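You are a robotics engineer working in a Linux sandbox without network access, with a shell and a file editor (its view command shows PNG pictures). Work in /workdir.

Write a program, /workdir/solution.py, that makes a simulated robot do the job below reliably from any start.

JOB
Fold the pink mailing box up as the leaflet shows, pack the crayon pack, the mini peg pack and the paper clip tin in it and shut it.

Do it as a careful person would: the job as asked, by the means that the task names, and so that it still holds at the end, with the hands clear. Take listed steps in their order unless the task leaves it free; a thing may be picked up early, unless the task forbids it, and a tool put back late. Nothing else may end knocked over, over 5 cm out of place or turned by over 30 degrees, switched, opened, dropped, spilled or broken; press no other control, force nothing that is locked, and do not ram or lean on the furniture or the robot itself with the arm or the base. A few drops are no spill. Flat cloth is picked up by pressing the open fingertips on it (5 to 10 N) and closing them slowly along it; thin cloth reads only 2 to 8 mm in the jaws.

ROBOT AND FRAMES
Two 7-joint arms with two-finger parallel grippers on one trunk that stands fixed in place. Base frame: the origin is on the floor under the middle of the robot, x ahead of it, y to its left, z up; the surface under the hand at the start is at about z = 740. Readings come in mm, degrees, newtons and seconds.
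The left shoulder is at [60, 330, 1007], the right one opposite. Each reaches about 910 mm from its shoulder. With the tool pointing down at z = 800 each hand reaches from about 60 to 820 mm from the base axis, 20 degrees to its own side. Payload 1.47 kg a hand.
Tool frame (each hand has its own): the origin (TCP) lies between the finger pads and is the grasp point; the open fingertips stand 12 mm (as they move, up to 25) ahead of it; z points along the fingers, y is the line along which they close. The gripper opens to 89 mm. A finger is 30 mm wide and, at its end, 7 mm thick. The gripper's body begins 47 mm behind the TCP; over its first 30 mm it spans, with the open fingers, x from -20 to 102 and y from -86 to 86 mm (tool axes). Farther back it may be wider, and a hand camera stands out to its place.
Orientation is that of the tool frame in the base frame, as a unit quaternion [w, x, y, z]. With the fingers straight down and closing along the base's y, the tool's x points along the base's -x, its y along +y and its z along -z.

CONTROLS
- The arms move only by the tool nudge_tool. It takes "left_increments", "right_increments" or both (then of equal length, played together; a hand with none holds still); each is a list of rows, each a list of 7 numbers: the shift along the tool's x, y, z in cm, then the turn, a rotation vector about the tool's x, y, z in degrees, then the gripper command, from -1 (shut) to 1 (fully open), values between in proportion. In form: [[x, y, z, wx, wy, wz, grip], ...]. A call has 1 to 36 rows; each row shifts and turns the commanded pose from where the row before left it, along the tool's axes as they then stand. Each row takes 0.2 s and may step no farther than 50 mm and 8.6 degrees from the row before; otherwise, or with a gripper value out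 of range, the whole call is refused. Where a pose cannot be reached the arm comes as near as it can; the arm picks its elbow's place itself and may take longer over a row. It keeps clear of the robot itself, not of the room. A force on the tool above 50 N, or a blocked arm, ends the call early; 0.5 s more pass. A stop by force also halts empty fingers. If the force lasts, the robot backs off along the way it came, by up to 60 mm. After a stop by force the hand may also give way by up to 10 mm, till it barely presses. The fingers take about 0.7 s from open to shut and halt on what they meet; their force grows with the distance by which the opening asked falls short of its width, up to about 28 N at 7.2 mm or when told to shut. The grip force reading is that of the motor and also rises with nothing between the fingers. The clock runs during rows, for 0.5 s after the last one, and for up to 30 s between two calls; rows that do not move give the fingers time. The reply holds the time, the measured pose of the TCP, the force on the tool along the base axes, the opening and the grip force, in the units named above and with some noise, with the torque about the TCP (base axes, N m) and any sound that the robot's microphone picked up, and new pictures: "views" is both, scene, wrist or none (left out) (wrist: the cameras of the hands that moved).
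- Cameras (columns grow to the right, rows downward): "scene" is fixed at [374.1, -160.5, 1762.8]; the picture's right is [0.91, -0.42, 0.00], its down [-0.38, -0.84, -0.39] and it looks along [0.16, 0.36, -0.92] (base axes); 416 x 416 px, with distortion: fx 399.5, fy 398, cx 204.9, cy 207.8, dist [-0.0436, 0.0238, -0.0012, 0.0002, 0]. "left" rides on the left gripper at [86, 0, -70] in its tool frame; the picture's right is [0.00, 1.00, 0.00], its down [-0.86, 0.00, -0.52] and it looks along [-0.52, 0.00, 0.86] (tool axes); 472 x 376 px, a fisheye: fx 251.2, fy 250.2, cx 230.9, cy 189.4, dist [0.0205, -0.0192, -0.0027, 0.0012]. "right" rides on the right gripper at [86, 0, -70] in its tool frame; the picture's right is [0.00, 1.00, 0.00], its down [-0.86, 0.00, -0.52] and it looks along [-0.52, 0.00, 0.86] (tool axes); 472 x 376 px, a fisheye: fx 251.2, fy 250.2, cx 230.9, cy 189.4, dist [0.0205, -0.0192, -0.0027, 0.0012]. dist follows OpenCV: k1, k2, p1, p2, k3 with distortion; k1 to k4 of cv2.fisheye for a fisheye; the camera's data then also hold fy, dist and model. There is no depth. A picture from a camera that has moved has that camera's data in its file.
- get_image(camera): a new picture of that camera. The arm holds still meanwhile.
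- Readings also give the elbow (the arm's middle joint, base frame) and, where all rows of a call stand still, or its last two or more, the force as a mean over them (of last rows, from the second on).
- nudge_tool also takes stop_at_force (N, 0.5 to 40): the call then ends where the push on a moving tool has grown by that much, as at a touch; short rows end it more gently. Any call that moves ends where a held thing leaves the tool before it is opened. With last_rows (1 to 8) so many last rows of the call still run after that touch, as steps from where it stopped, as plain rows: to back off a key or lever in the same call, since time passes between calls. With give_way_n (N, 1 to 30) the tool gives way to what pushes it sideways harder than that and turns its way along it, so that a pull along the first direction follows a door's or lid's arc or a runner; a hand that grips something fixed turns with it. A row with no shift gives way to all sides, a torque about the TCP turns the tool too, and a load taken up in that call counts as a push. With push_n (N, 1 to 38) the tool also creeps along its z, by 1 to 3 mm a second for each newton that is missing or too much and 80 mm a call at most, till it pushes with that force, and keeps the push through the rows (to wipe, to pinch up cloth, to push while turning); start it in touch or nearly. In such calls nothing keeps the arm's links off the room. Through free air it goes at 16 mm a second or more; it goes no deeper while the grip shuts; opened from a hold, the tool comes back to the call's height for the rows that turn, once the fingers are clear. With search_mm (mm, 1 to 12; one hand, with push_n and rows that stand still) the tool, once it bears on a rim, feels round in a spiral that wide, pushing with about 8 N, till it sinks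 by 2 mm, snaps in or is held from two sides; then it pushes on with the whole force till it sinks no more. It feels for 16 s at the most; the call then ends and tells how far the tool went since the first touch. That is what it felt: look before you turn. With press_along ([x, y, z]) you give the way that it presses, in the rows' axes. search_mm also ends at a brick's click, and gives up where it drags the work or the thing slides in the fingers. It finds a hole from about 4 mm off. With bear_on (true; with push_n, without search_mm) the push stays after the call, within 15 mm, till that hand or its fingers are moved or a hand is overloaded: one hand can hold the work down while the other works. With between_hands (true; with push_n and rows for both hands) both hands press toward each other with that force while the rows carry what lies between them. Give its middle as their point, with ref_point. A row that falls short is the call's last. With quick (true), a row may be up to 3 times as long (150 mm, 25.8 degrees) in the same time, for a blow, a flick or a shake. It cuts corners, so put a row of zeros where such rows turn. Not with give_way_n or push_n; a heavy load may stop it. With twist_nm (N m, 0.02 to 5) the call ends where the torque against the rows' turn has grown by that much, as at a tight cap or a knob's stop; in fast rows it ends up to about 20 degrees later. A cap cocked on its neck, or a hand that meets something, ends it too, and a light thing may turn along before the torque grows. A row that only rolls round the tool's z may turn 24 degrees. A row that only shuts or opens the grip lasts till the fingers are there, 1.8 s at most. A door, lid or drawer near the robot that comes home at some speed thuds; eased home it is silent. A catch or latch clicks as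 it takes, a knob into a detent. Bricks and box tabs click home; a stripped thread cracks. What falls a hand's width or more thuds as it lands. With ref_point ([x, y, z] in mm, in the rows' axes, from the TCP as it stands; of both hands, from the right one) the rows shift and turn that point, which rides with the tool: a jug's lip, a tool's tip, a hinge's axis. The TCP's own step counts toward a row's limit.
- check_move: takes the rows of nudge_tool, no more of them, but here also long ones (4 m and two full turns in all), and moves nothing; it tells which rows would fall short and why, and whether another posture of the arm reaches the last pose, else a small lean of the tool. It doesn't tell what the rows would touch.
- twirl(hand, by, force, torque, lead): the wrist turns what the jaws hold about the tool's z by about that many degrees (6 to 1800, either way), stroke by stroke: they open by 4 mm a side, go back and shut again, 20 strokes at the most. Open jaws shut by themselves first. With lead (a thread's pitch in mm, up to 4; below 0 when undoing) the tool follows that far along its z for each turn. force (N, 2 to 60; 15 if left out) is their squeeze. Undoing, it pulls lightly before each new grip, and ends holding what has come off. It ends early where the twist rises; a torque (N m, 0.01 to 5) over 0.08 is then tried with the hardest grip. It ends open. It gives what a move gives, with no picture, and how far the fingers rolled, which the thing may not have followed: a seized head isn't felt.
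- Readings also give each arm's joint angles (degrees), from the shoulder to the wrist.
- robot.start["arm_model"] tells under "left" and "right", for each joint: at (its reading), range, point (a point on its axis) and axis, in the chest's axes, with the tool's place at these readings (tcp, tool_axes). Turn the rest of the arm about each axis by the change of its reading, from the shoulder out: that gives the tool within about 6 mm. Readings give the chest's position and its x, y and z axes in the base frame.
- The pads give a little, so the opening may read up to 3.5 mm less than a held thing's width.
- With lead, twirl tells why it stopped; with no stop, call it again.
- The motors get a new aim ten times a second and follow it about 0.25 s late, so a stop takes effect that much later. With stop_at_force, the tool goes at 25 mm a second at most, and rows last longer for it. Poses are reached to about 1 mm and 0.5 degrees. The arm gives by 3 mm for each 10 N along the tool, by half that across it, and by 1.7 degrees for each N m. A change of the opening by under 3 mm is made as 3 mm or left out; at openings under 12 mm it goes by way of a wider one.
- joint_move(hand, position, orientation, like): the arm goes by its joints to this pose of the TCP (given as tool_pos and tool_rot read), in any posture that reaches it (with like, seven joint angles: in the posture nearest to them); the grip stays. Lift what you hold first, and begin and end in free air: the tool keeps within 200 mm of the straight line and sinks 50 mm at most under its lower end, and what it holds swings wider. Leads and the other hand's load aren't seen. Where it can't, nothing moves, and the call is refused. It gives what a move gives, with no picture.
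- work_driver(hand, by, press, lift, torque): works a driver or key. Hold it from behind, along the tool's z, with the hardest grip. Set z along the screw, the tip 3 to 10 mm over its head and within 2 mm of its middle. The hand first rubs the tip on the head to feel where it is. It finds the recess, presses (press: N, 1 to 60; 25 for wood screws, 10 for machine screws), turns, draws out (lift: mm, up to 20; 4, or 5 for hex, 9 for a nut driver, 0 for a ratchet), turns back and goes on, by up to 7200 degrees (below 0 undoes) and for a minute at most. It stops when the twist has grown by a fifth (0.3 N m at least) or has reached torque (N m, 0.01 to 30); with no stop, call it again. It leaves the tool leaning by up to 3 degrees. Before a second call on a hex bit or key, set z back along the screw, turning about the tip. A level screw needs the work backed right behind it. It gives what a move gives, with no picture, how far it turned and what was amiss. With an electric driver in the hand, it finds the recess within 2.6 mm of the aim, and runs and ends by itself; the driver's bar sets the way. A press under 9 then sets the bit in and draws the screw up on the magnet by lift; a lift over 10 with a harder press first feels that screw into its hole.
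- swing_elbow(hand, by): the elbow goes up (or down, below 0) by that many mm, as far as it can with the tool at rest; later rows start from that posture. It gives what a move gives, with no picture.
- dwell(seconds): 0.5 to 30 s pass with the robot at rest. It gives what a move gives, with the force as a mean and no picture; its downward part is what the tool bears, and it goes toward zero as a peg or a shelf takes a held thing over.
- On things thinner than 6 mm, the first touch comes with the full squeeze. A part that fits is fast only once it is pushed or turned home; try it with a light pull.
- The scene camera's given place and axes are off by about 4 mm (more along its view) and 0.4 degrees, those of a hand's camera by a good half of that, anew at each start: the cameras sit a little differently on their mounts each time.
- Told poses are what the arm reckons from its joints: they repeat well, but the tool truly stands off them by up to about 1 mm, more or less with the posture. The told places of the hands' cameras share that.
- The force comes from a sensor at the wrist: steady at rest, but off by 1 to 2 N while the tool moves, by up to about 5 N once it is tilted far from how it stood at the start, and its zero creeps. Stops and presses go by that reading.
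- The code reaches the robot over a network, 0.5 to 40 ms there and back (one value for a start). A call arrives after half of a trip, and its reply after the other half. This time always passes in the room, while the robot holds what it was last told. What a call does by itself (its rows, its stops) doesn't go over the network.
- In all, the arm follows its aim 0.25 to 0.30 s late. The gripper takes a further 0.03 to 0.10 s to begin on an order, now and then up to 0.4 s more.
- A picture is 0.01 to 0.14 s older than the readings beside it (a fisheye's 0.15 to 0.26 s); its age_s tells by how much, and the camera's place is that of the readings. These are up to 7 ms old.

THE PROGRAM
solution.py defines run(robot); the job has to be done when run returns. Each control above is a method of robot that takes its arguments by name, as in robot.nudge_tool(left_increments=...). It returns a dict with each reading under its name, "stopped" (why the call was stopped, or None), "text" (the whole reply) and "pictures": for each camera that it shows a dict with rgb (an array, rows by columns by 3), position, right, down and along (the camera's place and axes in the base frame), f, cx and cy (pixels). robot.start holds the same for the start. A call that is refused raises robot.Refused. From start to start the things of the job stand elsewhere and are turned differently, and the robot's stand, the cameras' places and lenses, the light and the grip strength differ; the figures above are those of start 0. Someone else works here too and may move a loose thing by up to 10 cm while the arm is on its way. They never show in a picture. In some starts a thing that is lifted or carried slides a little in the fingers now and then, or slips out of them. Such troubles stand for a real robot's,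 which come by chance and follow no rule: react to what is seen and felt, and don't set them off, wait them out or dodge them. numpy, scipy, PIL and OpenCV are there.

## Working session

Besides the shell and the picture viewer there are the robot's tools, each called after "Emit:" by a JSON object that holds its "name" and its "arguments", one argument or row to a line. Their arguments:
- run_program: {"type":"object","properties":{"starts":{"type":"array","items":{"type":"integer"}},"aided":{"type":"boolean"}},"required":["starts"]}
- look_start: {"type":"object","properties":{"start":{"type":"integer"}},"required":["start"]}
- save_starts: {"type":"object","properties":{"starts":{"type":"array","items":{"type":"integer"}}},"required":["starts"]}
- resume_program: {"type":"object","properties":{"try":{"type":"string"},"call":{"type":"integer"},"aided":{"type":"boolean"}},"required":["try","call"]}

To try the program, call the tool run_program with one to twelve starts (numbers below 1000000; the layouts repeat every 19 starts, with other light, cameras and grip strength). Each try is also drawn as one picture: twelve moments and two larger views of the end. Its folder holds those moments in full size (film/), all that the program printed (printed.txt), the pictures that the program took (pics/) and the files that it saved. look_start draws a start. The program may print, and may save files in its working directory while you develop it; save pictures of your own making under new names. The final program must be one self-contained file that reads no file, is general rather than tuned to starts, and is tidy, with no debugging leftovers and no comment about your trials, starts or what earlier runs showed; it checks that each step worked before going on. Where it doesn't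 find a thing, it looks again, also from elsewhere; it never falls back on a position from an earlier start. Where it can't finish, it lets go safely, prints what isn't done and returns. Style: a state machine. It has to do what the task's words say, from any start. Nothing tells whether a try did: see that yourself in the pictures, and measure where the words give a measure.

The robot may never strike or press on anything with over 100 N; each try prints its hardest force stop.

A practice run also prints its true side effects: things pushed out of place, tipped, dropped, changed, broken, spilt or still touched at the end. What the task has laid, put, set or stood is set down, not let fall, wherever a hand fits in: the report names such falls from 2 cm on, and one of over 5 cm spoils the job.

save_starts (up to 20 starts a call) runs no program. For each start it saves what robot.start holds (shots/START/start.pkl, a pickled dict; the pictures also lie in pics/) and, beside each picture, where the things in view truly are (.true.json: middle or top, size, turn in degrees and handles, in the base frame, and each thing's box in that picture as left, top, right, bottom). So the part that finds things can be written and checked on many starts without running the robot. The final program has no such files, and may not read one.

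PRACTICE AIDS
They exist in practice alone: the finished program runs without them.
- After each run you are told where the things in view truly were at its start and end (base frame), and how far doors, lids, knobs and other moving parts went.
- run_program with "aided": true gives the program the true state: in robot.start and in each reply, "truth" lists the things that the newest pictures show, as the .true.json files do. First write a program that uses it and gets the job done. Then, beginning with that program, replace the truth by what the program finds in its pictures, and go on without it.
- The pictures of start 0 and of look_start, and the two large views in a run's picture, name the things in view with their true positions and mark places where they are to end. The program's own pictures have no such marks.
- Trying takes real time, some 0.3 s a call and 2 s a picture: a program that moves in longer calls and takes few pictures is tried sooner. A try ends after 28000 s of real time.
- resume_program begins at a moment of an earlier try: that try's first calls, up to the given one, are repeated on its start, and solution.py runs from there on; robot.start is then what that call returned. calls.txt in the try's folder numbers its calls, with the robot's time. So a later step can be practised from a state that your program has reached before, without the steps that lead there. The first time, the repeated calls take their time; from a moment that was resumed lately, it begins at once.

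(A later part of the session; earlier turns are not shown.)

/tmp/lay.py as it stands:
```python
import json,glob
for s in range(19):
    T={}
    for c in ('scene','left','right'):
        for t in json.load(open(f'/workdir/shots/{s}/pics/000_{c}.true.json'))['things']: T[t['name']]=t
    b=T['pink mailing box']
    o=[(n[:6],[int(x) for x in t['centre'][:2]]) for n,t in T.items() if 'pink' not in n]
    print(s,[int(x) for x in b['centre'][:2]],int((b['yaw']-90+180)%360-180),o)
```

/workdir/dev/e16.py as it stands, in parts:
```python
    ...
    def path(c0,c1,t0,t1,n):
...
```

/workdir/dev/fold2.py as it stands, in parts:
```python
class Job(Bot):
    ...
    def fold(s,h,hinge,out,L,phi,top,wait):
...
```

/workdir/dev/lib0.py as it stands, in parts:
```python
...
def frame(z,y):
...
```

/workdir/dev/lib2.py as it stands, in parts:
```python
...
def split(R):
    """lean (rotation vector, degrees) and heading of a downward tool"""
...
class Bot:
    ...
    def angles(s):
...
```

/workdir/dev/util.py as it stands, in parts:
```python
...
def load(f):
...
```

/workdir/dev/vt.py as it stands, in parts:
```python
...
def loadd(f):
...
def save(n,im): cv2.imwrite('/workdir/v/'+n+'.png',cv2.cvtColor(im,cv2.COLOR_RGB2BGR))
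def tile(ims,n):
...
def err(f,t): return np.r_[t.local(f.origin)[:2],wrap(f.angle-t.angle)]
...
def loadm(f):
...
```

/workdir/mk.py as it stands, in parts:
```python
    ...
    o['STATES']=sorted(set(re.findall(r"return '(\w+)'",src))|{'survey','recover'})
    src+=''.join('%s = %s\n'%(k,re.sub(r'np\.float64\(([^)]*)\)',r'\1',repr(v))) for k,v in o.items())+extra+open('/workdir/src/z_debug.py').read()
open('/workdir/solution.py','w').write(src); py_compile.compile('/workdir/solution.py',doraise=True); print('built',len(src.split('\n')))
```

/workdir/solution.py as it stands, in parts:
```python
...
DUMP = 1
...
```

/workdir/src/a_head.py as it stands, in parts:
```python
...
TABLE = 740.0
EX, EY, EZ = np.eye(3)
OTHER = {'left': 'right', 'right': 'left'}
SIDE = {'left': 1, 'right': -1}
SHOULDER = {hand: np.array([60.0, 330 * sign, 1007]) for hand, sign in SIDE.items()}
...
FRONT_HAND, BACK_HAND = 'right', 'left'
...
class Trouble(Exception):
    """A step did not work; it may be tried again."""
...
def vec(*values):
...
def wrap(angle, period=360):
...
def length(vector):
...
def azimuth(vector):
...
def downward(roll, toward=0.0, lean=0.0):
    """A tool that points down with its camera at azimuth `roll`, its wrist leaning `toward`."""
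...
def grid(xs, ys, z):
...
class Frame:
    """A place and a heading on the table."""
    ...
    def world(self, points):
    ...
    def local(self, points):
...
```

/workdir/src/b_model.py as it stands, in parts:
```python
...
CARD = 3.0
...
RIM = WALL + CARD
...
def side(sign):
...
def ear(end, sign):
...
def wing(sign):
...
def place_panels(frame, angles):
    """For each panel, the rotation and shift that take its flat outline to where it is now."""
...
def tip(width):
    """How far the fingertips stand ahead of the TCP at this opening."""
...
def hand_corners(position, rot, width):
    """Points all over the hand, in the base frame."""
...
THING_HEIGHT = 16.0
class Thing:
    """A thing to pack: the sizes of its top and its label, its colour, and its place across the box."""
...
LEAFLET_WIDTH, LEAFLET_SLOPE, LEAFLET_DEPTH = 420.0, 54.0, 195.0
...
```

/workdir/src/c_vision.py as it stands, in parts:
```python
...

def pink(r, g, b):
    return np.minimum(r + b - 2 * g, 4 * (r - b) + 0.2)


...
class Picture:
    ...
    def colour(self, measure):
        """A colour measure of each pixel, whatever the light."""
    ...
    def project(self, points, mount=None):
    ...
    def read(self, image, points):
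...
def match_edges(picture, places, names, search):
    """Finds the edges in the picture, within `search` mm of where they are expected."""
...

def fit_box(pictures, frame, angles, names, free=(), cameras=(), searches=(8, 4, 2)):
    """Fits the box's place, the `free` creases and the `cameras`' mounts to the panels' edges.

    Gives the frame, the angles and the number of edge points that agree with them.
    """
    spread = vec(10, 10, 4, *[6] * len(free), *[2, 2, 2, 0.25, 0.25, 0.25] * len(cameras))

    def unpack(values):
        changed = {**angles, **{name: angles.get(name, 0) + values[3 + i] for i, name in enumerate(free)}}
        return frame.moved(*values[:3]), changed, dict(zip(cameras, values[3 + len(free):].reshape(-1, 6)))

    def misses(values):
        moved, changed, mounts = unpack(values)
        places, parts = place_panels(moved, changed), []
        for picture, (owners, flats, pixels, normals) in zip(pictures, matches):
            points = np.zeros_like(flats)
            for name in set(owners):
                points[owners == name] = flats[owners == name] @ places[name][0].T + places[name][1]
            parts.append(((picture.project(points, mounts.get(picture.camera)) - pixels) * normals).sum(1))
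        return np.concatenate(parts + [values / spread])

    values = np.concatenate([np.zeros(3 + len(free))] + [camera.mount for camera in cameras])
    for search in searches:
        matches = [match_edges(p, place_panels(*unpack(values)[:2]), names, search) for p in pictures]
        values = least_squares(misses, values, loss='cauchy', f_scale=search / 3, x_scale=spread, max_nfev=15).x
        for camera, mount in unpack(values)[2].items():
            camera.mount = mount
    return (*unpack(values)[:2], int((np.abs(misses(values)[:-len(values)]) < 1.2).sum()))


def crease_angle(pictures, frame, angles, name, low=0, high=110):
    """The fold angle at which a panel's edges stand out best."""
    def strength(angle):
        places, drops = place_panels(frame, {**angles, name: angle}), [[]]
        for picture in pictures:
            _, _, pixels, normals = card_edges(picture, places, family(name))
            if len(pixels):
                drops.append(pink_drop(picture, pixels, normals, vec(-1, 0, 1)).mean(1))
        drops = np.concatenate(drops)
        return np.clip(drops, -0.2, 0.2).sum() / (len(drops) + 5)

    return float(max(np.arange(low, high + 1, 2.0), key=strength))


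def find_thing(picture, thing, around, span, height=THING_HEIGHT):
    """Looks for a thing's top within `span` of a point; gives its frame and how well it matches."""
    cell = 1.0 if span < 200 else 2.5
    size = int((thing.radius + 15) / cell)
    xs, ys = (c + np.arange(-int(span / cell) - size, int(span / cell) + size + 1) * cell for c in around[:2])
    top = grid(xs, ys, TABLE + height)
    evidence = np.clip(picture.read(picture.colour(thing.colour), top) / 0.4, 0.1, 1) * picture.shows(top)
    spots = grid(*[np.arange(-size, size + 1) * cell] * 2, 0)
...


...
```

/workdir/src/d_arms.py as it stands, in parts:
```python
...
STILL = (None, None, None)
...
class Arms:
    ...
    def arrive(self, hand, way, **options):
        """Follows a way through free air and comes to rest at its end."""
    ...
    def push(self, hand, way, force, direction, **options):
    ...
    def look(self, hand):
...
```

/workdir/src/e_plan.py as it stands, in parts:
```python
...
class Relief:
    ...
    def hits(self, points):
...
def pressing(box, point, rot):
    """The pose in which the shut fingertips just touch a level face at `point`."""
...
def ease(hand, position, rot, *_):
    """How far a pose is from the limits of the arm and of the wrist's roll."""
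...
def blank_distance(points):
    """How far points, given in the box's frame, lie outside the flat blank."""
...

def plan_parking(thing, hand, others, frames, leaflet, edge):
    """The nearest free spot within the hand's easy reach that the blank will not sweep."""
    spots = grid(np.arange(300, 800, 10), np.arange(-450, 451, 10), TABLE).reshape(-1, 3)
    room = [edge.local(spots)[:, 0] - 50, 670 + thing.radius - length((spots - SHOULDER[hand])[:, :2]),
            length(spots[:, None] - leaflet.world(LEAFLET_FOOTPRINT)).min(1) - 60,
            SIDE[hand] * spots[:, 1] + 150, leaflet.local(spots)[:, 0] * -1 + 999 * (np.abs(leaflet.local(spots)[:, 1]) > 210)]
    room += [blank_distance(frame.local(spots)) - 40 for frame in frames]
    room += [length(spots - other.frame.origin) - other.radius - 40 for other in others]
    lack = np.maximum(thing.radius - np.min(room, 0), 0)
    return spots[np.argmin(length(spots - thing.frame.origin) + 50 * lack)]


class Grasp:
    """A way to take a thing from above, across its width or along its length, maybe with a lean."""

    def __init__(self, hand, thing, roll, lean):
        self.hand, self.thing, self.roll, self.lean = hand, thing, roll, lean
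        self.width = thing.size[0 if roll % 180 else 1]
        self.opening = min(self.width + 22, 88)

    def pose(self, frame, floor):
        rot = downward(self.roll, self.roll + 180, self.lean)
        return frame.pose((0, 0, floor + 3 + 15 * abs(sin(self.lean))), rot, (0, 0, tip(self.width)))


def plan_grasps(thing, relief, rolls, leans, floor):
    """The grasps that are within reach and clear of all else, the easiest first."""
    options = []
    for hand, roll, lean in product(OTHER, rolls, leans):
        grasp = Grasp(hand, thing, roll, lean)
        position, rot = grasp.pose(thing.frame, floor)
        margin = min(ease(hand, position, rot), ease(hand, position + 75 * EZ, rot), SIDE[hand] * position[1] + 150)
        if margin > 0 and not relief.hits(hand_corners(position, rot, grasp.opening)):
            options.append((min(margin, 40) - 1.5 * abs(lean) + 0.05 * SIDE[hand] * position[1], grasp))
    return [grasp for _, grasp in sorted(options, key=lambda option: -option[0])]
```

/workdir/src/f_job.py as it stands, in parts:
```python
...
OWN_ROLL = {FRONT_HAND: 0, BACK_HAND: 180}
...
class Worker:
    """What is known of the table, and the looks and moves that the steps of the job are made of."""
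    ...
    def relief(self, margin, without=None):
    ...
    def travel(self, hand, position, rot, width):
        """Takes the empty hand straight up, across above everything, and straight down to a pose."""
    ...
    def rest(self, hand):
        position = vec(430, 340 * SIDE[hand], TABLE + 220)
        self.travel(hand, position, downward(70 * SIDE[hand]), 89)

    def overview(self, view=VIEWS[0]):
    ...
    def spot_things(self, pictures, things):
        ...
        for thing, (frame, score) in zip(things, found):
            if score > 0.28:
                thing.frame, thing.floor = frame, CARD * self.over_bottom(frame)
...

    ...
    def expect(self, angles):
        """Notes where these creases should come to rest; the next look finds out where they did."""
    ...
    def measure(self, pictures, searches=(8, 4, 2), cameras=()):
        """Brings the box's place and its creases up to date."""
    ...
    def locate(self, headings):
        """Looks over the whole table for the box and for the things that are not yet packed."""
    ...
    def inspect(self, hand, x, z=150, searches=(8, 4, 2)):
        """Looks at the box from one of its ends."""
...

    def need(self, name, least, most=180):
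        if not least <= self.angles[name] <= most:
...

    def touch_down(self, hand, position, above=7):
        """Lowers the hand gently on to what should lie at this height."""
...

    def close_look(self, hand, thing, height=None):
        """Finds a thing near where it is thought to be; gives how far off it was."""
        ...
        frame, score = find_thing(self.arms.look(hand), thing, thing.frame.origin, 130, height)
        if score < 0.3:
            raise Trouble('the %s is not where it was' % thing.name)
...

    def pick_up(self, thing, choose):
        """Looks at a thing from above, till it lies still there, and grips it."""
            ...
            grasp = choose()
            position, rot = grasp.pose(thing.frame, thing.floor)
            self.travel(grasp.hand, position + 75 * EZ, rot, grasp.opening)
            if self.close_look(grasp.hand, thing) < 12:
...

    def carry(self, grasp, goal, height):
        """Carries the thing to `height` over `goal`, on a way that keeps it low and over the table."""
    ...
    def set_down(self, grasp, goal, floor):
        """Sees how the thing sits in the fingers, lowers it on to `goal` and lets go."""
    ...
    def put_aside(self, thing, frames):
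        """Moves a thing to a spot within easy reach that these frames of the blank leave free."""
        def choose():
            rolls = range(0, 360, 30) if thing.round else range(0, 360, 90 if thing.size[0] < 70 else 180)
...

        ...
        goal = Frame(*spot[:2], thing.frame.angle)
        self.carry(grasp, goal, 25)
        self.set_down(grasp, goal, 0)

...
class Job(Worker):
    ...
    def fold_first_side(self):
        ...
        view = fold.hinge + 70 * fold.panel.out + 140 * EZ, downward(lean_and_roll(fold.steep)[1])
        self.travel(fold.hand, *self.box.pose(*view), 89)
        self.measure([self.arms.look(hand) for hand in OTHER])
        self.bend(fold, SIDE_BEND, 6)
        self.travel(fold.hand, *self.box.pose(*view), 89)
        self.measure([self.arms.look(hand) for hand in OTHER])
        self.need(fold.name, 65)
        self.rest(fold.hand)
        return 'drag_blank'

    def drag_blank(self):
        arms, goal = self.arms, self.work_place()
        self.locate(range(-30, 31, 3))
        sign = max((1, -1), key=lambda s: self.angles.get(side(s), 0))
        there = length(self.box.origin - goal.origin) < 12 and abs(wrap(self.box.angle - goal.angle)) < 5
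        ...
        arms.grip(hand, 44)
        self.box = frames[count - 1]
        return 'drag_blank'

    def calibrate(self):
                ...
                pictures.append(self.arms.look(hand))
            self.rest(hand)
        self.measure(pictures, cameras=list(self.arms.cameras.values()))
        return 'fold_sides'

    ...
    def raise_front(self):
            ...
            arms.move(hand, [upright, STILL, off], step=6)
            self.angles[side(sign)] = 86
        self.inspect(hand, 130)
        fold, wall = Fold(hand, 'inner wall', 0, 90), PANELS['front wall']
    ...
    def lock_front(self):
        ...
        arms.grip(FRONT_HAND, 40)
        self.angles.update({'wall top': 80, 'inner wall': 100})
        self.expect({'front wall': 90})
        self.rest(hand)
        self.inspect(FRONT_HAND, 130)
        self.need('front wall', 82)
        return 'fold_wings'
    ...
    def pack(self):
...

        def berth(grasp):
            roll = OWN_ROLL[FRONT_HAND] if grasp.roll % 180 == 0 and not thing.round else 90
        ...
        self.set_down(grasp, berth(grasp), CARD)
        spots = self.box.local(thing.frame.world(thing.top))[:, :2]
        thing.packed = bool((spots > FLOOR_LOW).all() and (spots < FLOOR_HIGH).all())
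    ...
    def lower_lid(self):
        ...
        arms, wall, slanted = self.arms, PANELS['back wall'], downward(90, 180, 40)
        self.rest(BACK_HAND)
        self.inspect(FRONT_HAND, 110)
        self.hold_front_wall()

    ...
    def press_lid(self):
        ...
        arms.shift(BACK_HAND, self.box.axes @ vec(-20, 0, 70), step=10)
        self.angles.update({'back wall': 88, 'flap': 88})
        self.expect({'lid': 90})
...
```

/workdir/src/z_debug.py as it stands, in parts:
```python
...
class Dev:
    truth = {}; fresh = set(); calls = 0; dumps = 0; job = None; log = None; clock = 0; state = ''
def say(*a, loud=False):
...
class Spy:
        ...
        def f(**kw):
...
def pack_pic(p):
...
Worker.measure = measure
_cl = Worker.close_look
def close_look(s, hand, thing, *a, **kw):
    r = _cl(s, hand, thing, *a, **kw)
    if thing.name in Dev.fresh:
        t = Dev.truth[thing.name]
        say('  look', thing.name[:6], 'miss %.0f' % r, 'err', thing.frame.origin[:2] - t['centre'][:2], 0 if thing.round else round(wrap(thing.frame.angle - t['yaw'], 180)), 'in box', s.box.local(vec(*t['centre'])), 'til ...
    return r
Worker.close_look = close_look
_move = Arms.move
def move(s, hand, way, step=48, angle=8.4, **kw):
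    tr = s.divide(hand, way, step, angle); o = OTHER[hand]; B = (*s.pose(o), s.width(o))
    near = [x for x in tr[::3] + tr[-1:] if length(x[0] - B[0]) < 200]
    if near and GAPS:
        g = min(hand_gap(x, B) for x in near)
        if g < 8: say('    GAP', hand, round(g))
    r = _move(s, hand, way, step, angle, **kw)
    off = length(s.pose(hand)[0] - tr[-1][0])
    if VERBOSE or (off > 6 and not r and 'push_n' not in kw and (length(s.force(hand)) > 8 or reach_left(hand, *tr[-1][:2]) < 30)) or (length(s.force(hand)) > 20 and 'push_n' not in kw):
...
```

```bash
cd /workdir; python3 - <<'EOF'
s=open('src/c_vision.py').read()
old=s[s.index('def fit_box('):s.index('def crease_angle(')]
new='''def fit_box(pictures, frame, angles, names, free=(), cameras=(), searches=(8, 4, 2)):
    """Fits the box's place, the `free` creases and the `cameras`' mounts to the panels' edges.

    Gives the frame, the angles, and the share of the expected edge points that agree with them.
    """
    spread = vec(10, 10, 4, *[CREASE_SPREAD] * len(free), *MOUNT_SPREAD * len(cameras))

    def unpack(values):
        changed = {**angles, **{name: angles.get(name, 0) + values[3 + i] for i, name in enumerate(free)}}
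        return frame.moved(*values[:3]), changed, dict(zip(cameras, values[3 + len(free):].reshape(-1, 6)))

    def misses(values):
        moved, changed, mounts = unpack(values)
        places, parts = place_panels(moved, changed), []
        for picture, (owners, flats, pixels, normals) in zip(pictures, matches):
            points = np.zeros_like(flats)
            for name in set(owners):
                points[owners == name] = flats[owners == name] @ places[name][0].T + places[name][1]
            parts.append(((picture.project(points, mounts.get(picture.camera)) - pixels) * normals).sum(1))
        return np.concatenate(parts)

    def costs(values, scale):
        miss = misses(values) / scale
        return np.r_[scale * np.sign(miss) * np.sqrt(np.log1p(miss ** 2)), values / spread]

    values = np.concatenate([np.zeros(3 + len(free))] + [camera.mount for camera in cameras])
    for search in searches:
        matches = [match_edges(p, place_panels(*unpack(values)[:2]), names, search) for p in pictures]
        values = least_squares(costs, values, args=(search / 3,), x_scale=spread, max_nfev=15).x
        for camera, mount in unpack(values)[2].items():
            camera.mount = mount
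    return (*unpack(values)[:2], int((np.abs(misses(values)) < 1.2).sum()))


'''
s=s.replace(old,new).replace("def pink(r, g, b):","CREASE_SPREAD, MOUNT_SPREAD = 3.0, [2, 2, 2, 0.25, 0.25, 0.25]\n\n\ndef pink(r, g, b):",1)
open('src/c_vision.py','w').write(s)
EOF
cat > dev/vc.py <<'EOF'
exec(open('/workdir/dev/vt.py').read())
from multiprocessing import Pool
def job(a):
    global MOUNT_SPREAD,CREASE_SPREAD
    run,ms,cs=a; CREASE_SPREAD=cs
    ds=[loadm(f) for f in sorted(glob.glob('/workdir/runs/%s/m*.pkl'%run))]
    d=[d for d in ds if d['state']=='calibrate'][0]; cams={q['cam']:p.camera for p,q in zip(d['pictures'],d['pics'])}
    for c in cams.values(): c.mount=np.zeros(6)
    def meas(d,**kw):
        w=Worker.__new__(Worker); w.box=Frame(*d['before'][0]); w.angles=dict(d['before'][1]); w.unsure=set(d['changed'])
        try: w.measure(d['pictures'],**kw)
        except Trouble: pass
        return w
    if ms: MOUNT_SPREAD=[ms[0]]*3+[ms[1]]*3; meas(d,cameras=list(cams.values()))
    E=[];A=[]
    for d in ds:
        if d['state'] in('survey','fold_first_side','drag_blank','calibrate','recover','roll_front'): continue
        for p,q in zip(d['pictures'],d['pics']): p.camera.mount=cams[q['cam']].mount
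        w=meas(d); E.append(err(w.box,d['true'])); A+=[w.angles.get(n,0)-v for n,v in d['angles'].items() if v>5]
    return E,A
if __name__=='__main__':
    np.set_printoptions(precision=2); P=Pool(2)
    for ms,cs in eval(sys.argv[1]):
        R=P.map(job,[('045_start%d'%k,ms,cs) for k in range(2,8)]); E=np.vstack([r[0] for r in R]); A=np.concatenate([r[1] for r in R])
        print(ms,cs,'mean',E.mean(0),'rms',np.sqrt((E**2).mean(0)),'max',np.abs(E).max(0),'ang rms %.1f max %.0f'%(np.sqrt((A**2).mean()),np.abs(A).max()),flush=True)
EOF
time python3 dev/vc.py '[(None,3),((2,.25),3),((1,.1),3),((1,.05),3),((.5,.05),3),((1,.1),1.5),((1,.1),.8)]'
```

```text
None 3 mean [-0.34  0.23 -0.08] rms [1.53 1.8  0.42] max [3.73 8.01 1.12] ang rms 2.7 max 42
(2, 0.25) 3 mean [-0.36  0.28 -0.11] rms [0.85 0.8  0.41] max [2.89 2.15 1.22] ang rms 1.4 max 9
(1, 0.1) 3 mean [-0.47  0.21 -0.15] rms [0.95 1.14 0.34] max [2.4  8.01 1.17] ang rms 1.4 max 10
(1, 0.05) 3 mean [-0.39  0.29 -0.16] rms [0.97 0.85 0.36] max [2.92 2.66 1.14] ang rms 1.3 max 6
(0.5, 0.05) 3 mean [-0.5   0.5  -0.13] rms [1.1  1.33 0.33] max [3.14 8.01 1.09] ang rms 2.0 max 33
(1, 0.1) 1.5 mean [-0.41  0.18 -0.13] rms [0.95 1.13 0.36] max [2.13 8.01 1.12] ang rms 2.5 max 48
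(1, 0.1) 0.8 mean [-0.43  0.15 -0.15] rms [0.95 1.12 0.37] max [2.13 8.01 1.23] ang rms 2.5 max 46
real	4m46.879s
user	8m47.578s
sys	0m3.645s
```

```bash
cd /workdir; ls runs/045_start4 | grep -v pkl; sed -n 318,330p runs/045_start4/calls.txt | cut -c1-330; cat runs/045_start4/printed.txt | cut -c1-200; ls runs/045_start4/pics | tail -50 | grep png | tr '\n' ' '
```

```text
calls.txt
film
film.png
log.txt
pics
printed.txt
solution.py
318 609.4 s get_image
319 614.8 s nudge_tool
320 614.8 s get_image
321 616.7 s nudge_tool
322 618.2 s nudge_tool
323 619.7 s nudge_tool
324 622.1 s nudge_tool
325 622.1 s get_image
326 624.7 s nudge_tool
327 626.2 s nudge_tool
328 628.5 s nudge_tool
329 629.2 s nudge_tool
330 632.3 s nudge_tool
Could not pack the things: the mini peg pack is not where it was.
The box is folded, packed and shut.
400 END finish t=773 S+=89 S-=89 FE+=90 FE-=90 BE+=90 BE-=90 W+=88 W-=88 F=88 L=92 BW=88 FW=90 WT=80 IW=99
330_left.png 331_right.png 344_left.png 345_right.png 348_right.png 354_right.png 359_right.png 361_left.png 367_left.png 378_left.png 379_right.png 383_left.png 388_left.png 393_left.png 396_right.png 402_right.png 407_right.png 410_left.png 411_right.png 416_left.png 417_right.png 426_left.png 427_right.png 442_left.png 443_right.png 
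```

```bash
cd /workdir; ls runs/045_start4/pics | grep png | tr '\n' ' '; grep -c get_image runs/045_start4/calls.txt; grep -n get_image runs/045_start4/calls.txt | awk -F: '{printf "%d:%s ", NR, $1}'
```

```text
000_left.png 000_right.png 000_scene.png 007_left.png 008_right.png 014_left.png 015_right.png 018_left.png 019_right.png 026_left.png 027_right.png 045_left.png 046_right.png 058_left.png 059_right.png 062_right.png 068_right.png 074_right.png 082_left.png 083_right.png 086_left.png 087_right.png 102_left.png 103_right.png 106_right.png 108_right.png 110_right.png 114_left.png 116_left.png 118_left.png 126_left.png 127_right.png 143_left.png 144_right.png 153_left.png 154_right.png 161_left.png 162_right.png 169_left.png 170_right.png 179_left.png 180_right.png 187_left.png 188_right.png 195_left.png 196_right.png 205_left.png 206_right.png 212_left.png 213_right.png 229_left.png 230_right.png 264_left.png 265_right.png 272_left.png 273_right.png 288_left.png 289_right.png 304_left.png 305_right.png 320_left.png 321_right.png 327_left.png 328_right.png 330_left.png 331_right.png 344_left.png 345_right.png 348_right.png 354_right.png 359_right.png 361_left.png 367_left.png 378_left.png 379_right.png 383_left.png 388_left.png 393_left.png 396_right.png 402_right.png 407_right.png 410_left.png 411_right.png 416_left.png 417_right.png 426_left.png 427_right.png 442_left.png 443_right.png 86
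1:5 2:6 3:11 4:12 5:14 6:15 7:21 8:22 9:36 10:37 11:46 12:47 13:49 14:54 15:59 16:66 17:67 18:69 19:70 20:83 21:84 22:86 23:88 24:90 25:93 26:95 27:97 28:104 29:105 30:119 31:120 32:128 33:129 34:135 35:136 36:142 37:143 38:151 39:152 40:158 41:159 42:165 43:166 44:174 45:175 46:181 47:182 48:196 49:197 50:229 51:230 52:236 53:237 54:251 55:252 56:266 57:267 58:281 59:282 60:288 61:289 62:291 63:292 64:304 65:305 66:308 67:313 68:318 69:320 70:325 71:336 72:337 73:340 74:345 75:350 76:353 77:358 78:363 79:366 80:367 81:372 82:373 83:381 84:382 85:397 86:398 
```

```bash
cd /workdir; python3 - <<'EOF'
exec(open('/workdir/dev/vt.py').read())
save('a',tile([loadd('runs/045_start4/pics/%s.png'%n)['rgb'] for n in ('361_left','367_left','383_left','388_left','393_left','354_right')],3))
EOF
```

```text
(no output)
```

View /workdir/v/a.png

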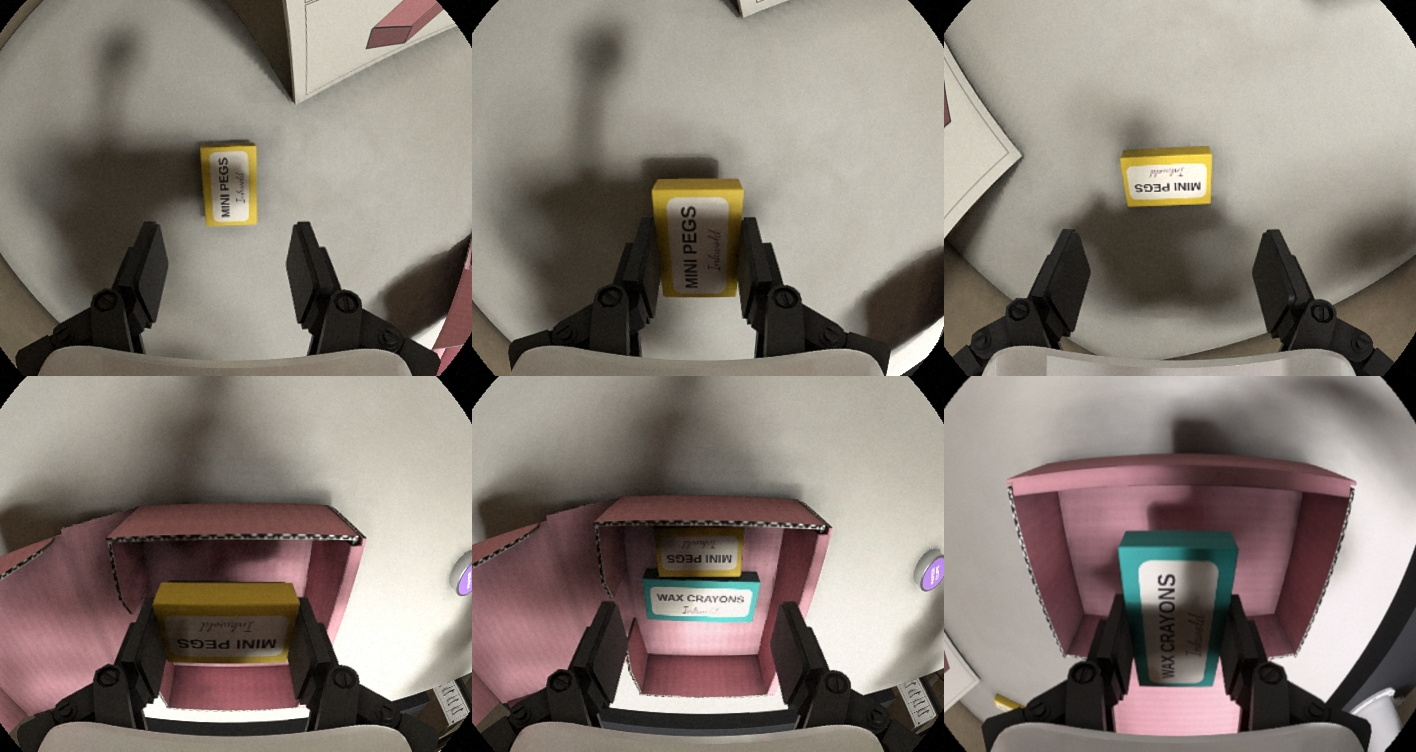

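```bash
cd /workdir; cat dev/lay.py | head -40; cat dev/pt.py; ls shots; ls shots/7 shots/7/pics; python3 -c "
import json
T=json.load(open('/workdir/shots/7/pics/000_scene.true.json'))
for t in (T if isinstance(T,list) else T['things']):
    if 'box ' not in t['name']: print(t)
"
```

```text
exec(open('vt.py').read())
def layout(k):
    T={}
    for c in ('scene','left','right'):
        for t in json.load(open(f'/workdir/shots/{k}/pics/000_{c}.true.json'))['things']: T[t['name'].replace('pink mailing box ','')]=t
    return T
if __name__=='__main__':
  for k in range(19):
    T=layout(k); b=T['pink mailing box']; s='%2d box %4d %4d %4d'%(k,*b['centre'][:2],wrap(b['yaw']-90))
    for n in ('crayon pack','mini peg pack','paper clip tin'):
        if n not in T: s+=' | ?'; continue
        c=vec(*T[n]['centre']); c[2]=768; r,h=max((reach_left(h,c,downward(0)),h) for h in OTHER)
        s+=' | %4d %4d %4d %s%4d'%(c[0],c[1],wrap(T[n]['yaw']-azimuth(c-vec(60,330*SIDE[h],0)),180),h[0],r)
    print(s,[n for n in T if 'leaf' in n])
exec(open('vt.py').read()); exec(open('lay.py').read().split('\n',1)[1].split('if __name')[0])
class W(Job):
    def __init__(s): s.angles={}; s.things=[Thing('crayon pack',(92,44),(82,31),teal,4),Thing('mini peg pack',(62,40),(55,28.5),yellow,51),Thing('paper clip tin',(48,48),(40,40),purple,-47)]
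ims=[]
for k in range(19):
    T=layout(k); j=W(); b=T['pink mailing box']; j.box=Frame(*b['centre'][:2],b['yaw']-90)
    for t in j.things: t.frame=Frame(*T[t.name]['centre'][:2],T[t.name]['yaw'])
    L=T.get('box leaflet'); j.leaflet=Frame(*(vec(*L['centre'])-96.5*heading(L['yaw']+90))[:2],L['yaw']+90) if L else Frame(min(j.box.origin[0]+230,860),50,0)
    j.edge=Frame(min(330,j.box.origin[0]-270),0,0)
    t0=time.time(); sc,fold,hold=plan_first_side(j.box,j.relief(10,j.box),j.edge); t1=time.time()
    sg=1 if '+' in fold.name else -1; goal=j.work_place()
    hand,roll,frames,count=plan_drag(j.box,goal,sg,j.leaflet,j.things,j.edge); t2=time.time()
    gaps=[[blank_distance(f.local(t.frame.origin))-t.radius for f in frames] for t in j.things]
    mv=[t for t,g in zip(j.things,gaps) if g[-1]<25 or min(g)<min(12,g[0]-1)]
    print(k,'L' if L else '-','%.0f'%sc,fold.hand,fold.name,fold.hinge[0],vec(*hold[0][:2]),'|',hand,roll,round(frames[-1].angle-frames[0].angle),count-len(frames),goal.origin[0],[t.name[:3] for t in mv],vec(t1-t0,t2-t1),
      [(lambda g:g and g[0].lean)(plan_grasps(t,j.relief(5,t),range(0,360,30) if t.round else range(0,360,90 if t.size[0]<70 else 180),range(-36,37,6),0)) for t in j.things])
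    im=np.full((200,240,3),255,np.uint8); px=lambda p:(np.stack([600-p[...,1],1100-p[...,0]],-1)/5).astype(np.int32)
    for f,c in [(f,(200,200,255)) for f in frames]+[(frames[0],(255,100,150)),(frames[-1],(0,0,200))]:
        for p in PANELS.values(): cv2.polylines(im,[px(f.world(p.outline))],True,c)
    for p in px(j.leaflet.world(LEAFLET_FOOTPRINT)): cv2.circle(im,tuple(map(int,p)),1,(0,0,0),-1)
    for t in j.things:
        for p in px(t.frame.world(t.top)): im[p[1],p[0]]=(0,150,0)
        if t in mv:
            h='left' if t.frame.origin[1]>60 else 'right'; s=plan_parking(t,h,[o for o in j.things if o is not t],frames,j.leaflet,j.edge)
            cv2.line(im,tuple(map(int,px(t.frame.origin))),tuple(map(int,px(s))),(255,0,0)); t.frame=Frame(*s[:2],0)
    cv2.putText(im,str(k),(3,14),0,.5,(0,0,0)); ims.append(im)
save('a',tile(ims,5))
0
1
10
11
12
13
14
15
16
17
18
2
3
4
5
6
7
8
9
shots/7:
pics
start.pkl

shots/7/pics:
000_left.json
000_left.png
000_left.true.json
000_right.json
000_right.png
000_right.true.json
000_scene.json
000_scene.png
000_scene.true.json
{'name': 'pink mailing box', 'centre': [611.0, 41.0, 741.0], 'size': [173.0, 133.0, 3.0], 'yaw': 101.0, 'tilt': 0, 'foot_top_z': [740.0, 743.0], 'box': [166, 221, 237, 298]}
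{'name': 'crayon pack', 'centre': [851.0, -145.0, 748.0], 'size': [92.0, 44.0, 16.0], 'yaw': -114.0, 'tilt': 0, 'foot_top_z': [740.0, 756.0], 'box': [312, 245, 348, 285]}
{'name': 'mini peg pack', 'centre': [691.0, 369.0, 748.0], 'size': [62.0, 40.0, 16.0], 'yaw': -127.0, 'tilt': 0, 'foot_top_z': [740.0, 756.0]}
{'name': 'paper clip tin', 'centre': [720.0, -217.0, 748.0], 'size': [48.0, 48.0, 16.0], 'yaw': -105.0, 'tilt': 0, 'foot_top_z': [740.0, 756.0], 'box': [292, 305, 318, 331]}
```

```bash
cd /workdir/dev; python3 lay.py; cp ../shots/7/pics/000_scene.png /tmp/a.png; python3 - <<'EOF'
exec(open('/workdir/dev/vt.py').read())
save('a',tile([loadd('/workdir/shots/%d/pics/000_scene.png'%n)['rgb'] for n in (7,2,8,13,17,1)],3))
EOF
```

```text
 0 box  472  255  -27 |  613  -31   15 r  96 |  613  440  -49 l 161 |  534 -144   66 r 215 []
 1 box  503   45   -6 |  651 -227  -78 r 125 |  633  335  -12 l 151 |  834 -315  -80 r -49 ['box leaflet']
 2 box  573  132  -83 |  728 -230  -38 r  49 |  802  112   12 l -48 |  769  -43  -44 r -39 []
 3 box  575 -143    2 |  505 -380   19 r 277 |  512   80   16 l 208 |  637 -360   64 r 147 []
 4 box  529  113  -32 |  619 -254  -51 r 160 |  781  269  -23 l   1 |  505 -256   23 r 273 []
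 5 box  603   44  -15 |  783 -307  -26 r   1 |  622  288    0 l 161 |  566 -181   69 r 197 []
 6 box  471  188   47 |  665 -104  -10 r  79 |  512  443   49 l 259 |  594 -291   57 r 189 []
 7 box  611   41   11 |  851 -145   52 r -87 |  691  369   49 l  92 |  720 -217   65 r  55 []
 8 box  583  -61   24 |  815 -297  -38 r -30 |  651  208  -63 l 121 |  710 -253  -67 r  70 []
 9 box  535  209   -7 |  569 -238  -40 r 207 |  721  411  -23 l  59 |  684  -57   46 r  43 []
10 box  453  -26  122 |  502 -369    6 r 281 |  571  352  -87 l 213 |  641 -339   34 r 143 []
11 box  465  -10   -2 |  601 -243  -20 r 176 |  699  345  -29 l  85 |  719 -213  -75 r  55 []
12 box  487   77  -67 |  574 -441  -37 r 199 |  645  289   39 l 138 |  749 -334   41 r  35 []
13 box  467   -1   17 |  670 -227   67 r 106 |  730  276  -76 l  52 |  743  -54  -29 r -11 []
14 box  634   71   12 |  671 -168   23 r  92 |  587  368   23 l 196 |  610 -335  -64 r 174 []
15 box  594   40   -6 |  647 -191  -84 r 121 |  557  456   -7 l 212 |  742 -158  -24 r  21 []
16 box  497   69  -53 |  590 -201   77 r 179 |  682  274   67 l 100 |  675 -126  -56 r  76 []
17 box  595    8  -86 |  551 -288  -52 r 232 |  603  374    2 l 180 |  866 -221   40 r -88 []
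18 box  606   52  -78 |  566 -215  -68 r 206 |  466  426    4 l 307 |  442 -239   14 r 332 []
```

View /workdir/v/a.png

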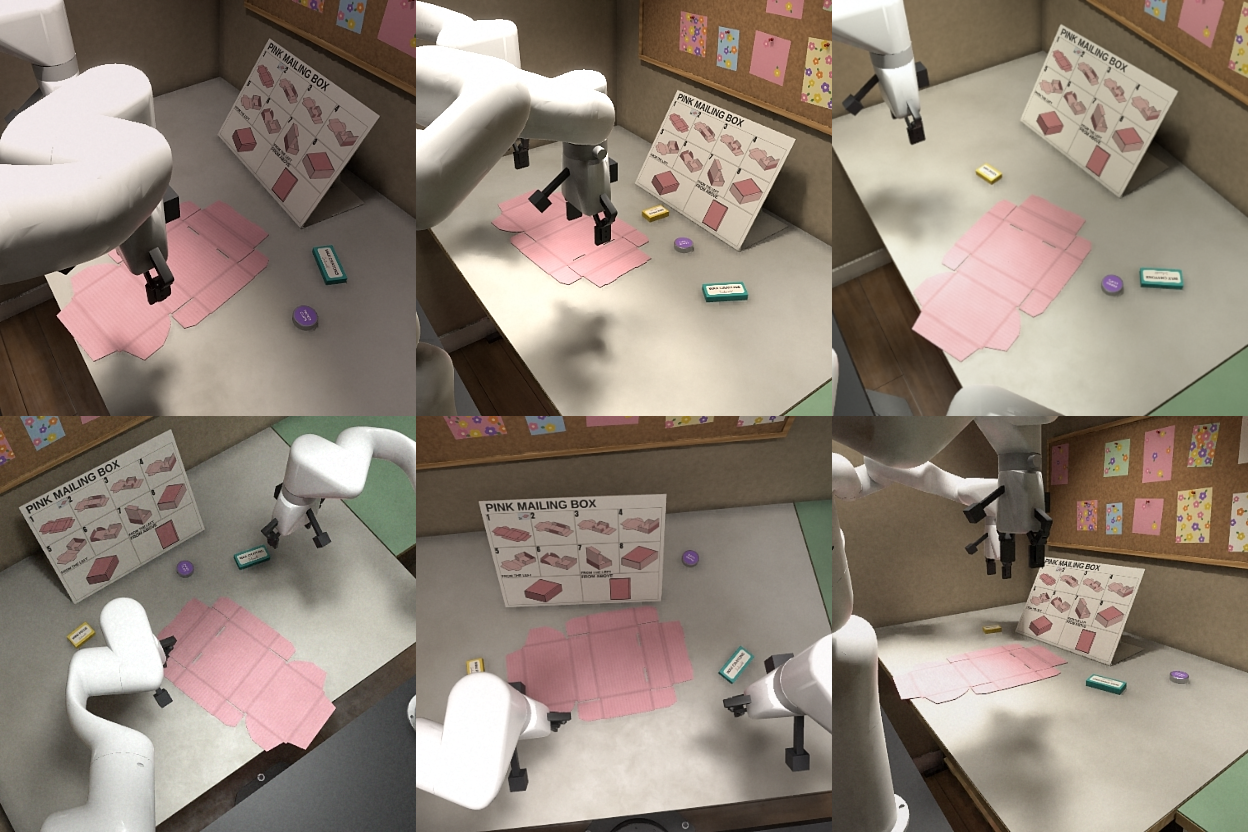

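```bash
cd /workdir; cp -r src dev/old/src_048; python3 - <<'EOF'
def sub(f,old,new,n=1):
    s=open(f).read(); assert s.count(old)>=1,(f,old); open(f,'w').write(s.replace(old,new,n))
def between(f,a,b,new):
    s=open(f).read(); i=s.index(a); j=s.index(b,i) if b else len(s); open(f,'w').write(s[:i]+new+s[j:])
P='src/e_plan.py'; J='src/f_job.py'; V='src/c_vision.py'
between(P,'def plan_parking(',None,'''def plan_parking(thing, hand, others, frames, leaflet, edge):
    """The nearest free spot within the hand's easy reach that these frames of the blank leave free."""
    def room(points, blanks):
        ahead, across = np.abs(leaflet.local(points)[:, :2] - (LEAFLET_DEPTH / 2, 0)).T
        gaps = [np.maximum(ahead - LEAFLET_DEPTH / 2, across - LEAFLET_WIDTH / 2) - 20]
        gaps += [length(points - other.frame.origin) - other.radius for other in others]
        return np.min(gaps + [blank_distance(frame.local(points)) for frame in blanks], 0) - thing.radius

    spots = grid(np.arange(300, 800, 10), np.arange(-450, 451, 10), TABLE).reshape(-1, 3)
    margins = [room(spots, frames) - 40, room((spots + thing.frame.origin) / 2, []) / 5,
               edge.local(spots)[:, 0] - 50 - thing.radius, 670 - length((spots - SHOULDER[hand])[:, :2]),
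               SIDE[hand] * spots[:, 1] + 100]
    return spots[np.argmin(length(spots - thing.frame.origin) - 50 * np.minimum(np.min(margins, 0), 0))]


def plan_pull(thing, relief):
    """The hand and the pose in which its shut fingertips best reach the top of a thing."""
    options = []
    for hand, lean, swerve in product(OTHER, range(0, 61, 10), (0, 30, -30)):
        toward = azimuth(SHOULDER[hand] - thing.frame.origin) + swerve - thing.frame.angle
        pose = pressing(thing.frame, (0, 0, thing.floor + THING_HEIGHT), downward(toward + 180, toward, lean))
        if not relief.hits(hand_corners(*pose, 0)):
            margin = min(ease(hand, *pose), SIDE[hand] * pose[0][1] + 150, 30)
            options.append((margin - 0.2 * (lean + abs(swerve)), hand, pose))
    if not options:
        raise Trouble('there is no way to reach the %s' % thing.name)
    return max(options, key=lambda option: option[0])[1:]


class Grasp:
    """A way to take a thing from above, across its width or along its length."""

    def __init__(self, hand, thing, roll):
        self.hand, self.thing, self.roll = hand, thing, roll
        self.width = thing.size[0 if roll % 180 else 1]
        self.opening = min(self.width + 22, 88)

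    def pose(self, frame, floor):
        return frame.pose((0, 0, floor + 3), downward(self.roll), (0, 0, tip(self.width)))


def plan_grasp(thing, relief, rolls):
    """The easiest grasp that is within reach and clear of all else; None if there is none."""
    options = [(0, None)]
    for hand, roll in product(OTHER, rolls):
        grasp = Grasp(hand, thing, roll)
        position, rot = grasp.pose(thing.frame, thing.floor)
        margin = min(ease(hand, position, rot), ease(hand, position + 75 * EZ, rot), SIDE[hand] * position[1] + 150)
        if margin > 0 and not relief.hits(hand_corners(position, rot, grasp.opening)):
            options.append((min(margin, 40) + 0.05 * (SIDE[hand] * position[1] + 150), grasp))
    return max(options, key=lambda option: option[0])[1]
''')
between(J,'    def pick_up(','        position, rot = grasp.pose(thing.frame, thing.floor)\n        self.arms.arrive(grasp.hand, [(position + 60','''    def parking(self, thing, hand, frames):
        others = [other for other in self.things if other is not thing]
        return Frame(*plan_parking(thing, hand, others, frames, self.leaflet, self.edge)[:2], thing.frame.angle)

    def lies_still(self, hand, thing, position, rot, width):
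        """Brings the hand over a thing and tells whether that is still where it was thought to be."""
        self.rest(OTHER[hand])
        self.travel(hand, position + 75 * EZ, rot, width)
        return self.close_look(hand, thing) < 12

    def draw_near(self, thing):
        """Slides a thing that cannot be gripped to a free spot, with the fingertips on its top."""
        hand, (position, rot) = plan_pull(thing, self.relief(5, thing))
        before = thing.frame.origin
        if self.lies_still(hand, thing, position, rot, 60):
            position, goal = position + thing.frame.origin - before, self.parking(thing, hand, [self.box])
            self.arms.arrive(hand, [(position + 30 * EZ, rot, 0), STILL, STILL])
            self.touch_down(hand, position)
            way = [STILL] * 4 + [(self.arms.aim[hand][0] + goal.origin - thing.frame.origin, None)]
            self.arms.push(hand, way, 6, -EZ, step=12)
            self.arms.arrive(hand, [(self.arms.aim[hand][0] + 75 * EZ, None), (None, None, 60), STILL], step=20)
            thing.frame = goal
            self.close_look(hand, thing)

    def pick_up(self, thing, rolls):
        """Grips a thing, once it lies still and within reach, with one of these rolls of the hand."""
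        for _ in range(6):
            grasp = plan_grasp(thing, self.relief(5, thing), rolls)
            if not grasp:
                self.draw_near(thing)
            elif self.lies_still(grasp.hand, thing, *grasp.pose(thing.frame, thing.floor), grasp.opening):
                break
        else:
            raise Trouble('the %s cannot be gripped' % thing.name)
''')
between(J,'        def choose():','        self.carry(grasp, goal, 25)','''        grasp = self.pick_up(thing, range(0, 360, 30 if thing.round else 90 if thing.size[0] < 70 else 180))
        goal = self.parking(thing, grasp.hand, frames)
''')
between(J,'        def berth(grasp):','        spots = self.box.local','''        grasp = self.pick_up(thing, range(0, 360, 30) if thing.round else (0, 180) if thing.size[0] > 70 else (90, 270))
        roll = OWN_ROLL[FRONT_HAND] if grasp.roll % 180 == 0 and not thing.round else 90
        berth = Frame(*self.box.world((-3, thing.berth, 0))[:2], self.box.angle + roll - grasp.roll)
        self.carry(grasp, berth, RIM + 12)
        self.set_down(grasp, berth, CARD)
''')
sub(J,'''        position = vec(430, 340 * SIDE[hand], TABLE + 220)
        self.travel(hand, position, downward(70 * SIDE[hand]), 89)''','''        position = vec(430, 340 * SIDE[hand], TABLE + 220)
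        if length(self.arms.aim[hand][0] - position) > 5:
            self.travel(hand, position, downward(70 * SIDE[hand]), 89)''')
sub(J,'''        self.travel(fold.hand, *self.box.pose(*view), 89)
        self.measure([self.arms.look(hand) for hand in OTHER])
        self.need(fold.name, 65)
        self.rest(fold.hand)
''','''        self.rest(fold.hand)
        self.locate(range(-30, 31, 3))
        self.need(fold.name, 65)
''')
sub(J,'''        self.locate(range(-30, 31, 3))
        sign = max''','''        sign = max''')
sub(J,'''        self.box = frames[count - 1]
''','''        self.box = frames[count - 1]
        self.locate(range(-30, 31, 3))
''')
sub(J,'''    def need(self''','''    def look_round(self):
        """With both hands free, looks at the folded box from its front and from one side."""
        self.rest(BACK_HAND)
        pictures = []
        for point, roll in (((60, 0, 170), 0), ((20, 70, 170), 90)):
            self.travel(FRONT_HAND, *self.box.pose(point, downward(roll)), 89)
            pictures.append(self.arms.look(FRONT_HAND))
        self.measure(pictures, (12, 6, 3))

    def need(self''')
sub(J,'''        self.angles.update({'wall top': 80, 'inner wall': 100})
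        self.expect({'front wall': 90})
        self.rest(hand)
        self.inspect(FRONT_HAND, 130)
''','''        self.angles.update({name: 90 for name in (side(1), side(-1), ear(1, 1), ear(1, -1), 'wall top', 'inner wall')})
        self.expect({'front wall': 90})
        self.look_round()
''')
sub(J,'''        self.rest(hand)
        self.inspect(FRONT_HAND, 90)
''','''        self.look_round()
''')
sub(J,'''        self.rest(BACK_HAND)
        self.inspect(FRONT_HAND, 110)
''','''        self.look_round()
''')
sub(J,'''        self.rest(BACK_HAND)
        self.inspect(FRONT_HAND, 130, searches=(12, 6, 3))
''','''        self.look_round()
''')
sub(J,'''        self.angles.update({'back wall': 88, 'flap': 88})''','''        self.angles.update({name: 89 for name in ('back wall', 'flap', ear(-1, 1), ear(-1, -1), wing(1), wing(-1))})''')
sub(J,'''            self.angles[side(sign)] = 86
''','''            self.angles[side(sign)] = 79
''')
sub(J,"152, 6)","156, 6)")
sub(V,"np.clip(picture.read(picture.colour(thing.colour), top) / 0.4, 0.1, 1)","np.sqrt(np.clip(picture.read(picture.colour(thing.colour), top) / 0.8, 0.05, 1))")
Z='src/z_debug.py'
between(Z,'def close_look(','Worker.close_look','''def close_look(s, hand, thing, *a, **kw):
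    Dev.asked = []
    try: r = _cl(s, hand, thing, *a, **kw)
    finally:
        if DUMP and Dev.asked:
            p, th, around, span, *h = Dev.asked[-1][0]
            pickle.dump(dict(pics=[pack_pic(p)], thing=th.name, around=around, span=span, height=h[0] if h else THING_HEIGHT, truth=Dev.truth.get(th.name) if th.name in Dev.fresh else None), open('t%03d.pkl' % Dev.calls, 'wb'))
    if thing.name in Dev.fresh:
        t = Dev.truth[thing.name]
        say('  look', thing.name[:6], 'miss %.0f score %.2f' % (r, Dev.asked[-1][1][1]), 'err', thing.frame.origin[:2] - t['centre'][:2], 0 if thing.round else round(wrap(thing.frame.angle - t['yaw'], 180)), 'in box', s.box.local(vec(*t['centre'])), 'tilt', t['tilt'])
    else: say('  look', thing.name[:6], 'miss %.0f score %.2f' % (r, Dev.asked[-1][1][1]), 'in box', s.box.local(thing.frame.origin)[:2])
    return r
_ft = find_thing
def find_thing(*a):
    r = _ft(*a); Dev.asked.append((a, r)); return r
''')
sub(Z,"state = ''","state = ''; asked = []")
EOF
cat > dev/vo.py <<'EOF'
exec(open('/workdir/dev/vt.py').read())
things=[Thing('crayon pack',(92,44),(82,31),teal,4),Thing('mini peg pack',(62,40),(55,28.5),yellow,51),Thing('paper clip tin',(48,48),(40,40),purple,-47)]
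for run in sorted(sum([glob.glob('/workdir/runs/'+p) for p in sys.argv[1].split(',')],[])):
    if not os.path.exists(run+'/m01.pkl'): continue
    d=loadm(run+'/m01.pkl'); T=pickle.load(open(sorted(glob.glob(run+'/s*.pkl'))[1],'rb'))['truth']; line=run[14:]
    for t in things:
        r=[find_thing(p,t,(550,0),600) for p in d['pictures']]; e=[length(f.origin[:2]-T[t.name]['centre'][:2]) if f else 999 for f,s in r]
        good=[s for (f,s),x in zip(r,e) if x<25]; bad=[s for (f,s),x in zip(r,e) if x>=25]; k=np.argmax([s for f,s in r])
        line+=' | %s good %.2f bad %.2f err %.0f'%(t.name[:3],max(good+[0]),max(bad+[0]),e[k])
    print(line,flush=True)
EOF
time python3 dev/vo.py '045_*'
```

```text
045_start2 | cra good 0.32 bad 0.12 err 6 | min good 0.27 bad 0.15 err 7 | pap good 0.32 bad 0.07 err 6
045_start3 | cra good 0.27 bad 0.05 err 2 | min good 0.40 bad 0.00 err 3 | pap good 0.33 bad 0.08 err 3
045_start4 | cra good 0.35 bad 0.06 err 2 | min good 0.30 bad 0.11 err 5 | pap good 0.36 bad 0.07 err 2
045_start5 | cra good 0.31 bad 0.05 err 6 | min good 0.35 bad 0.11 err 3 | pap good 0.37 bad 0.17 err 4
045_start6 | cra good 0.37 bad 0.06 err 2 | min good 0.30 bad 0.11 err 3 | pap good 0.35 bad 0.07 err 4
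045_start7 | cra good 0.23 bad 0.08 err 11 | min good 0.33 bad 0.14 err 4 | pap good 0.32 bad 0.15 err 6
real	0m53.851s
user	1m38.905s
sys	0m1.304s
```

```bash
cd /workdir; sed -i 's/score > 0.28/score > 0.2/g; s/score < 0.3:/score < 0.2:/' src/f_job.py; ./mk.py HALT_ON_TROUBLE=1
```

```text
built 1723
```

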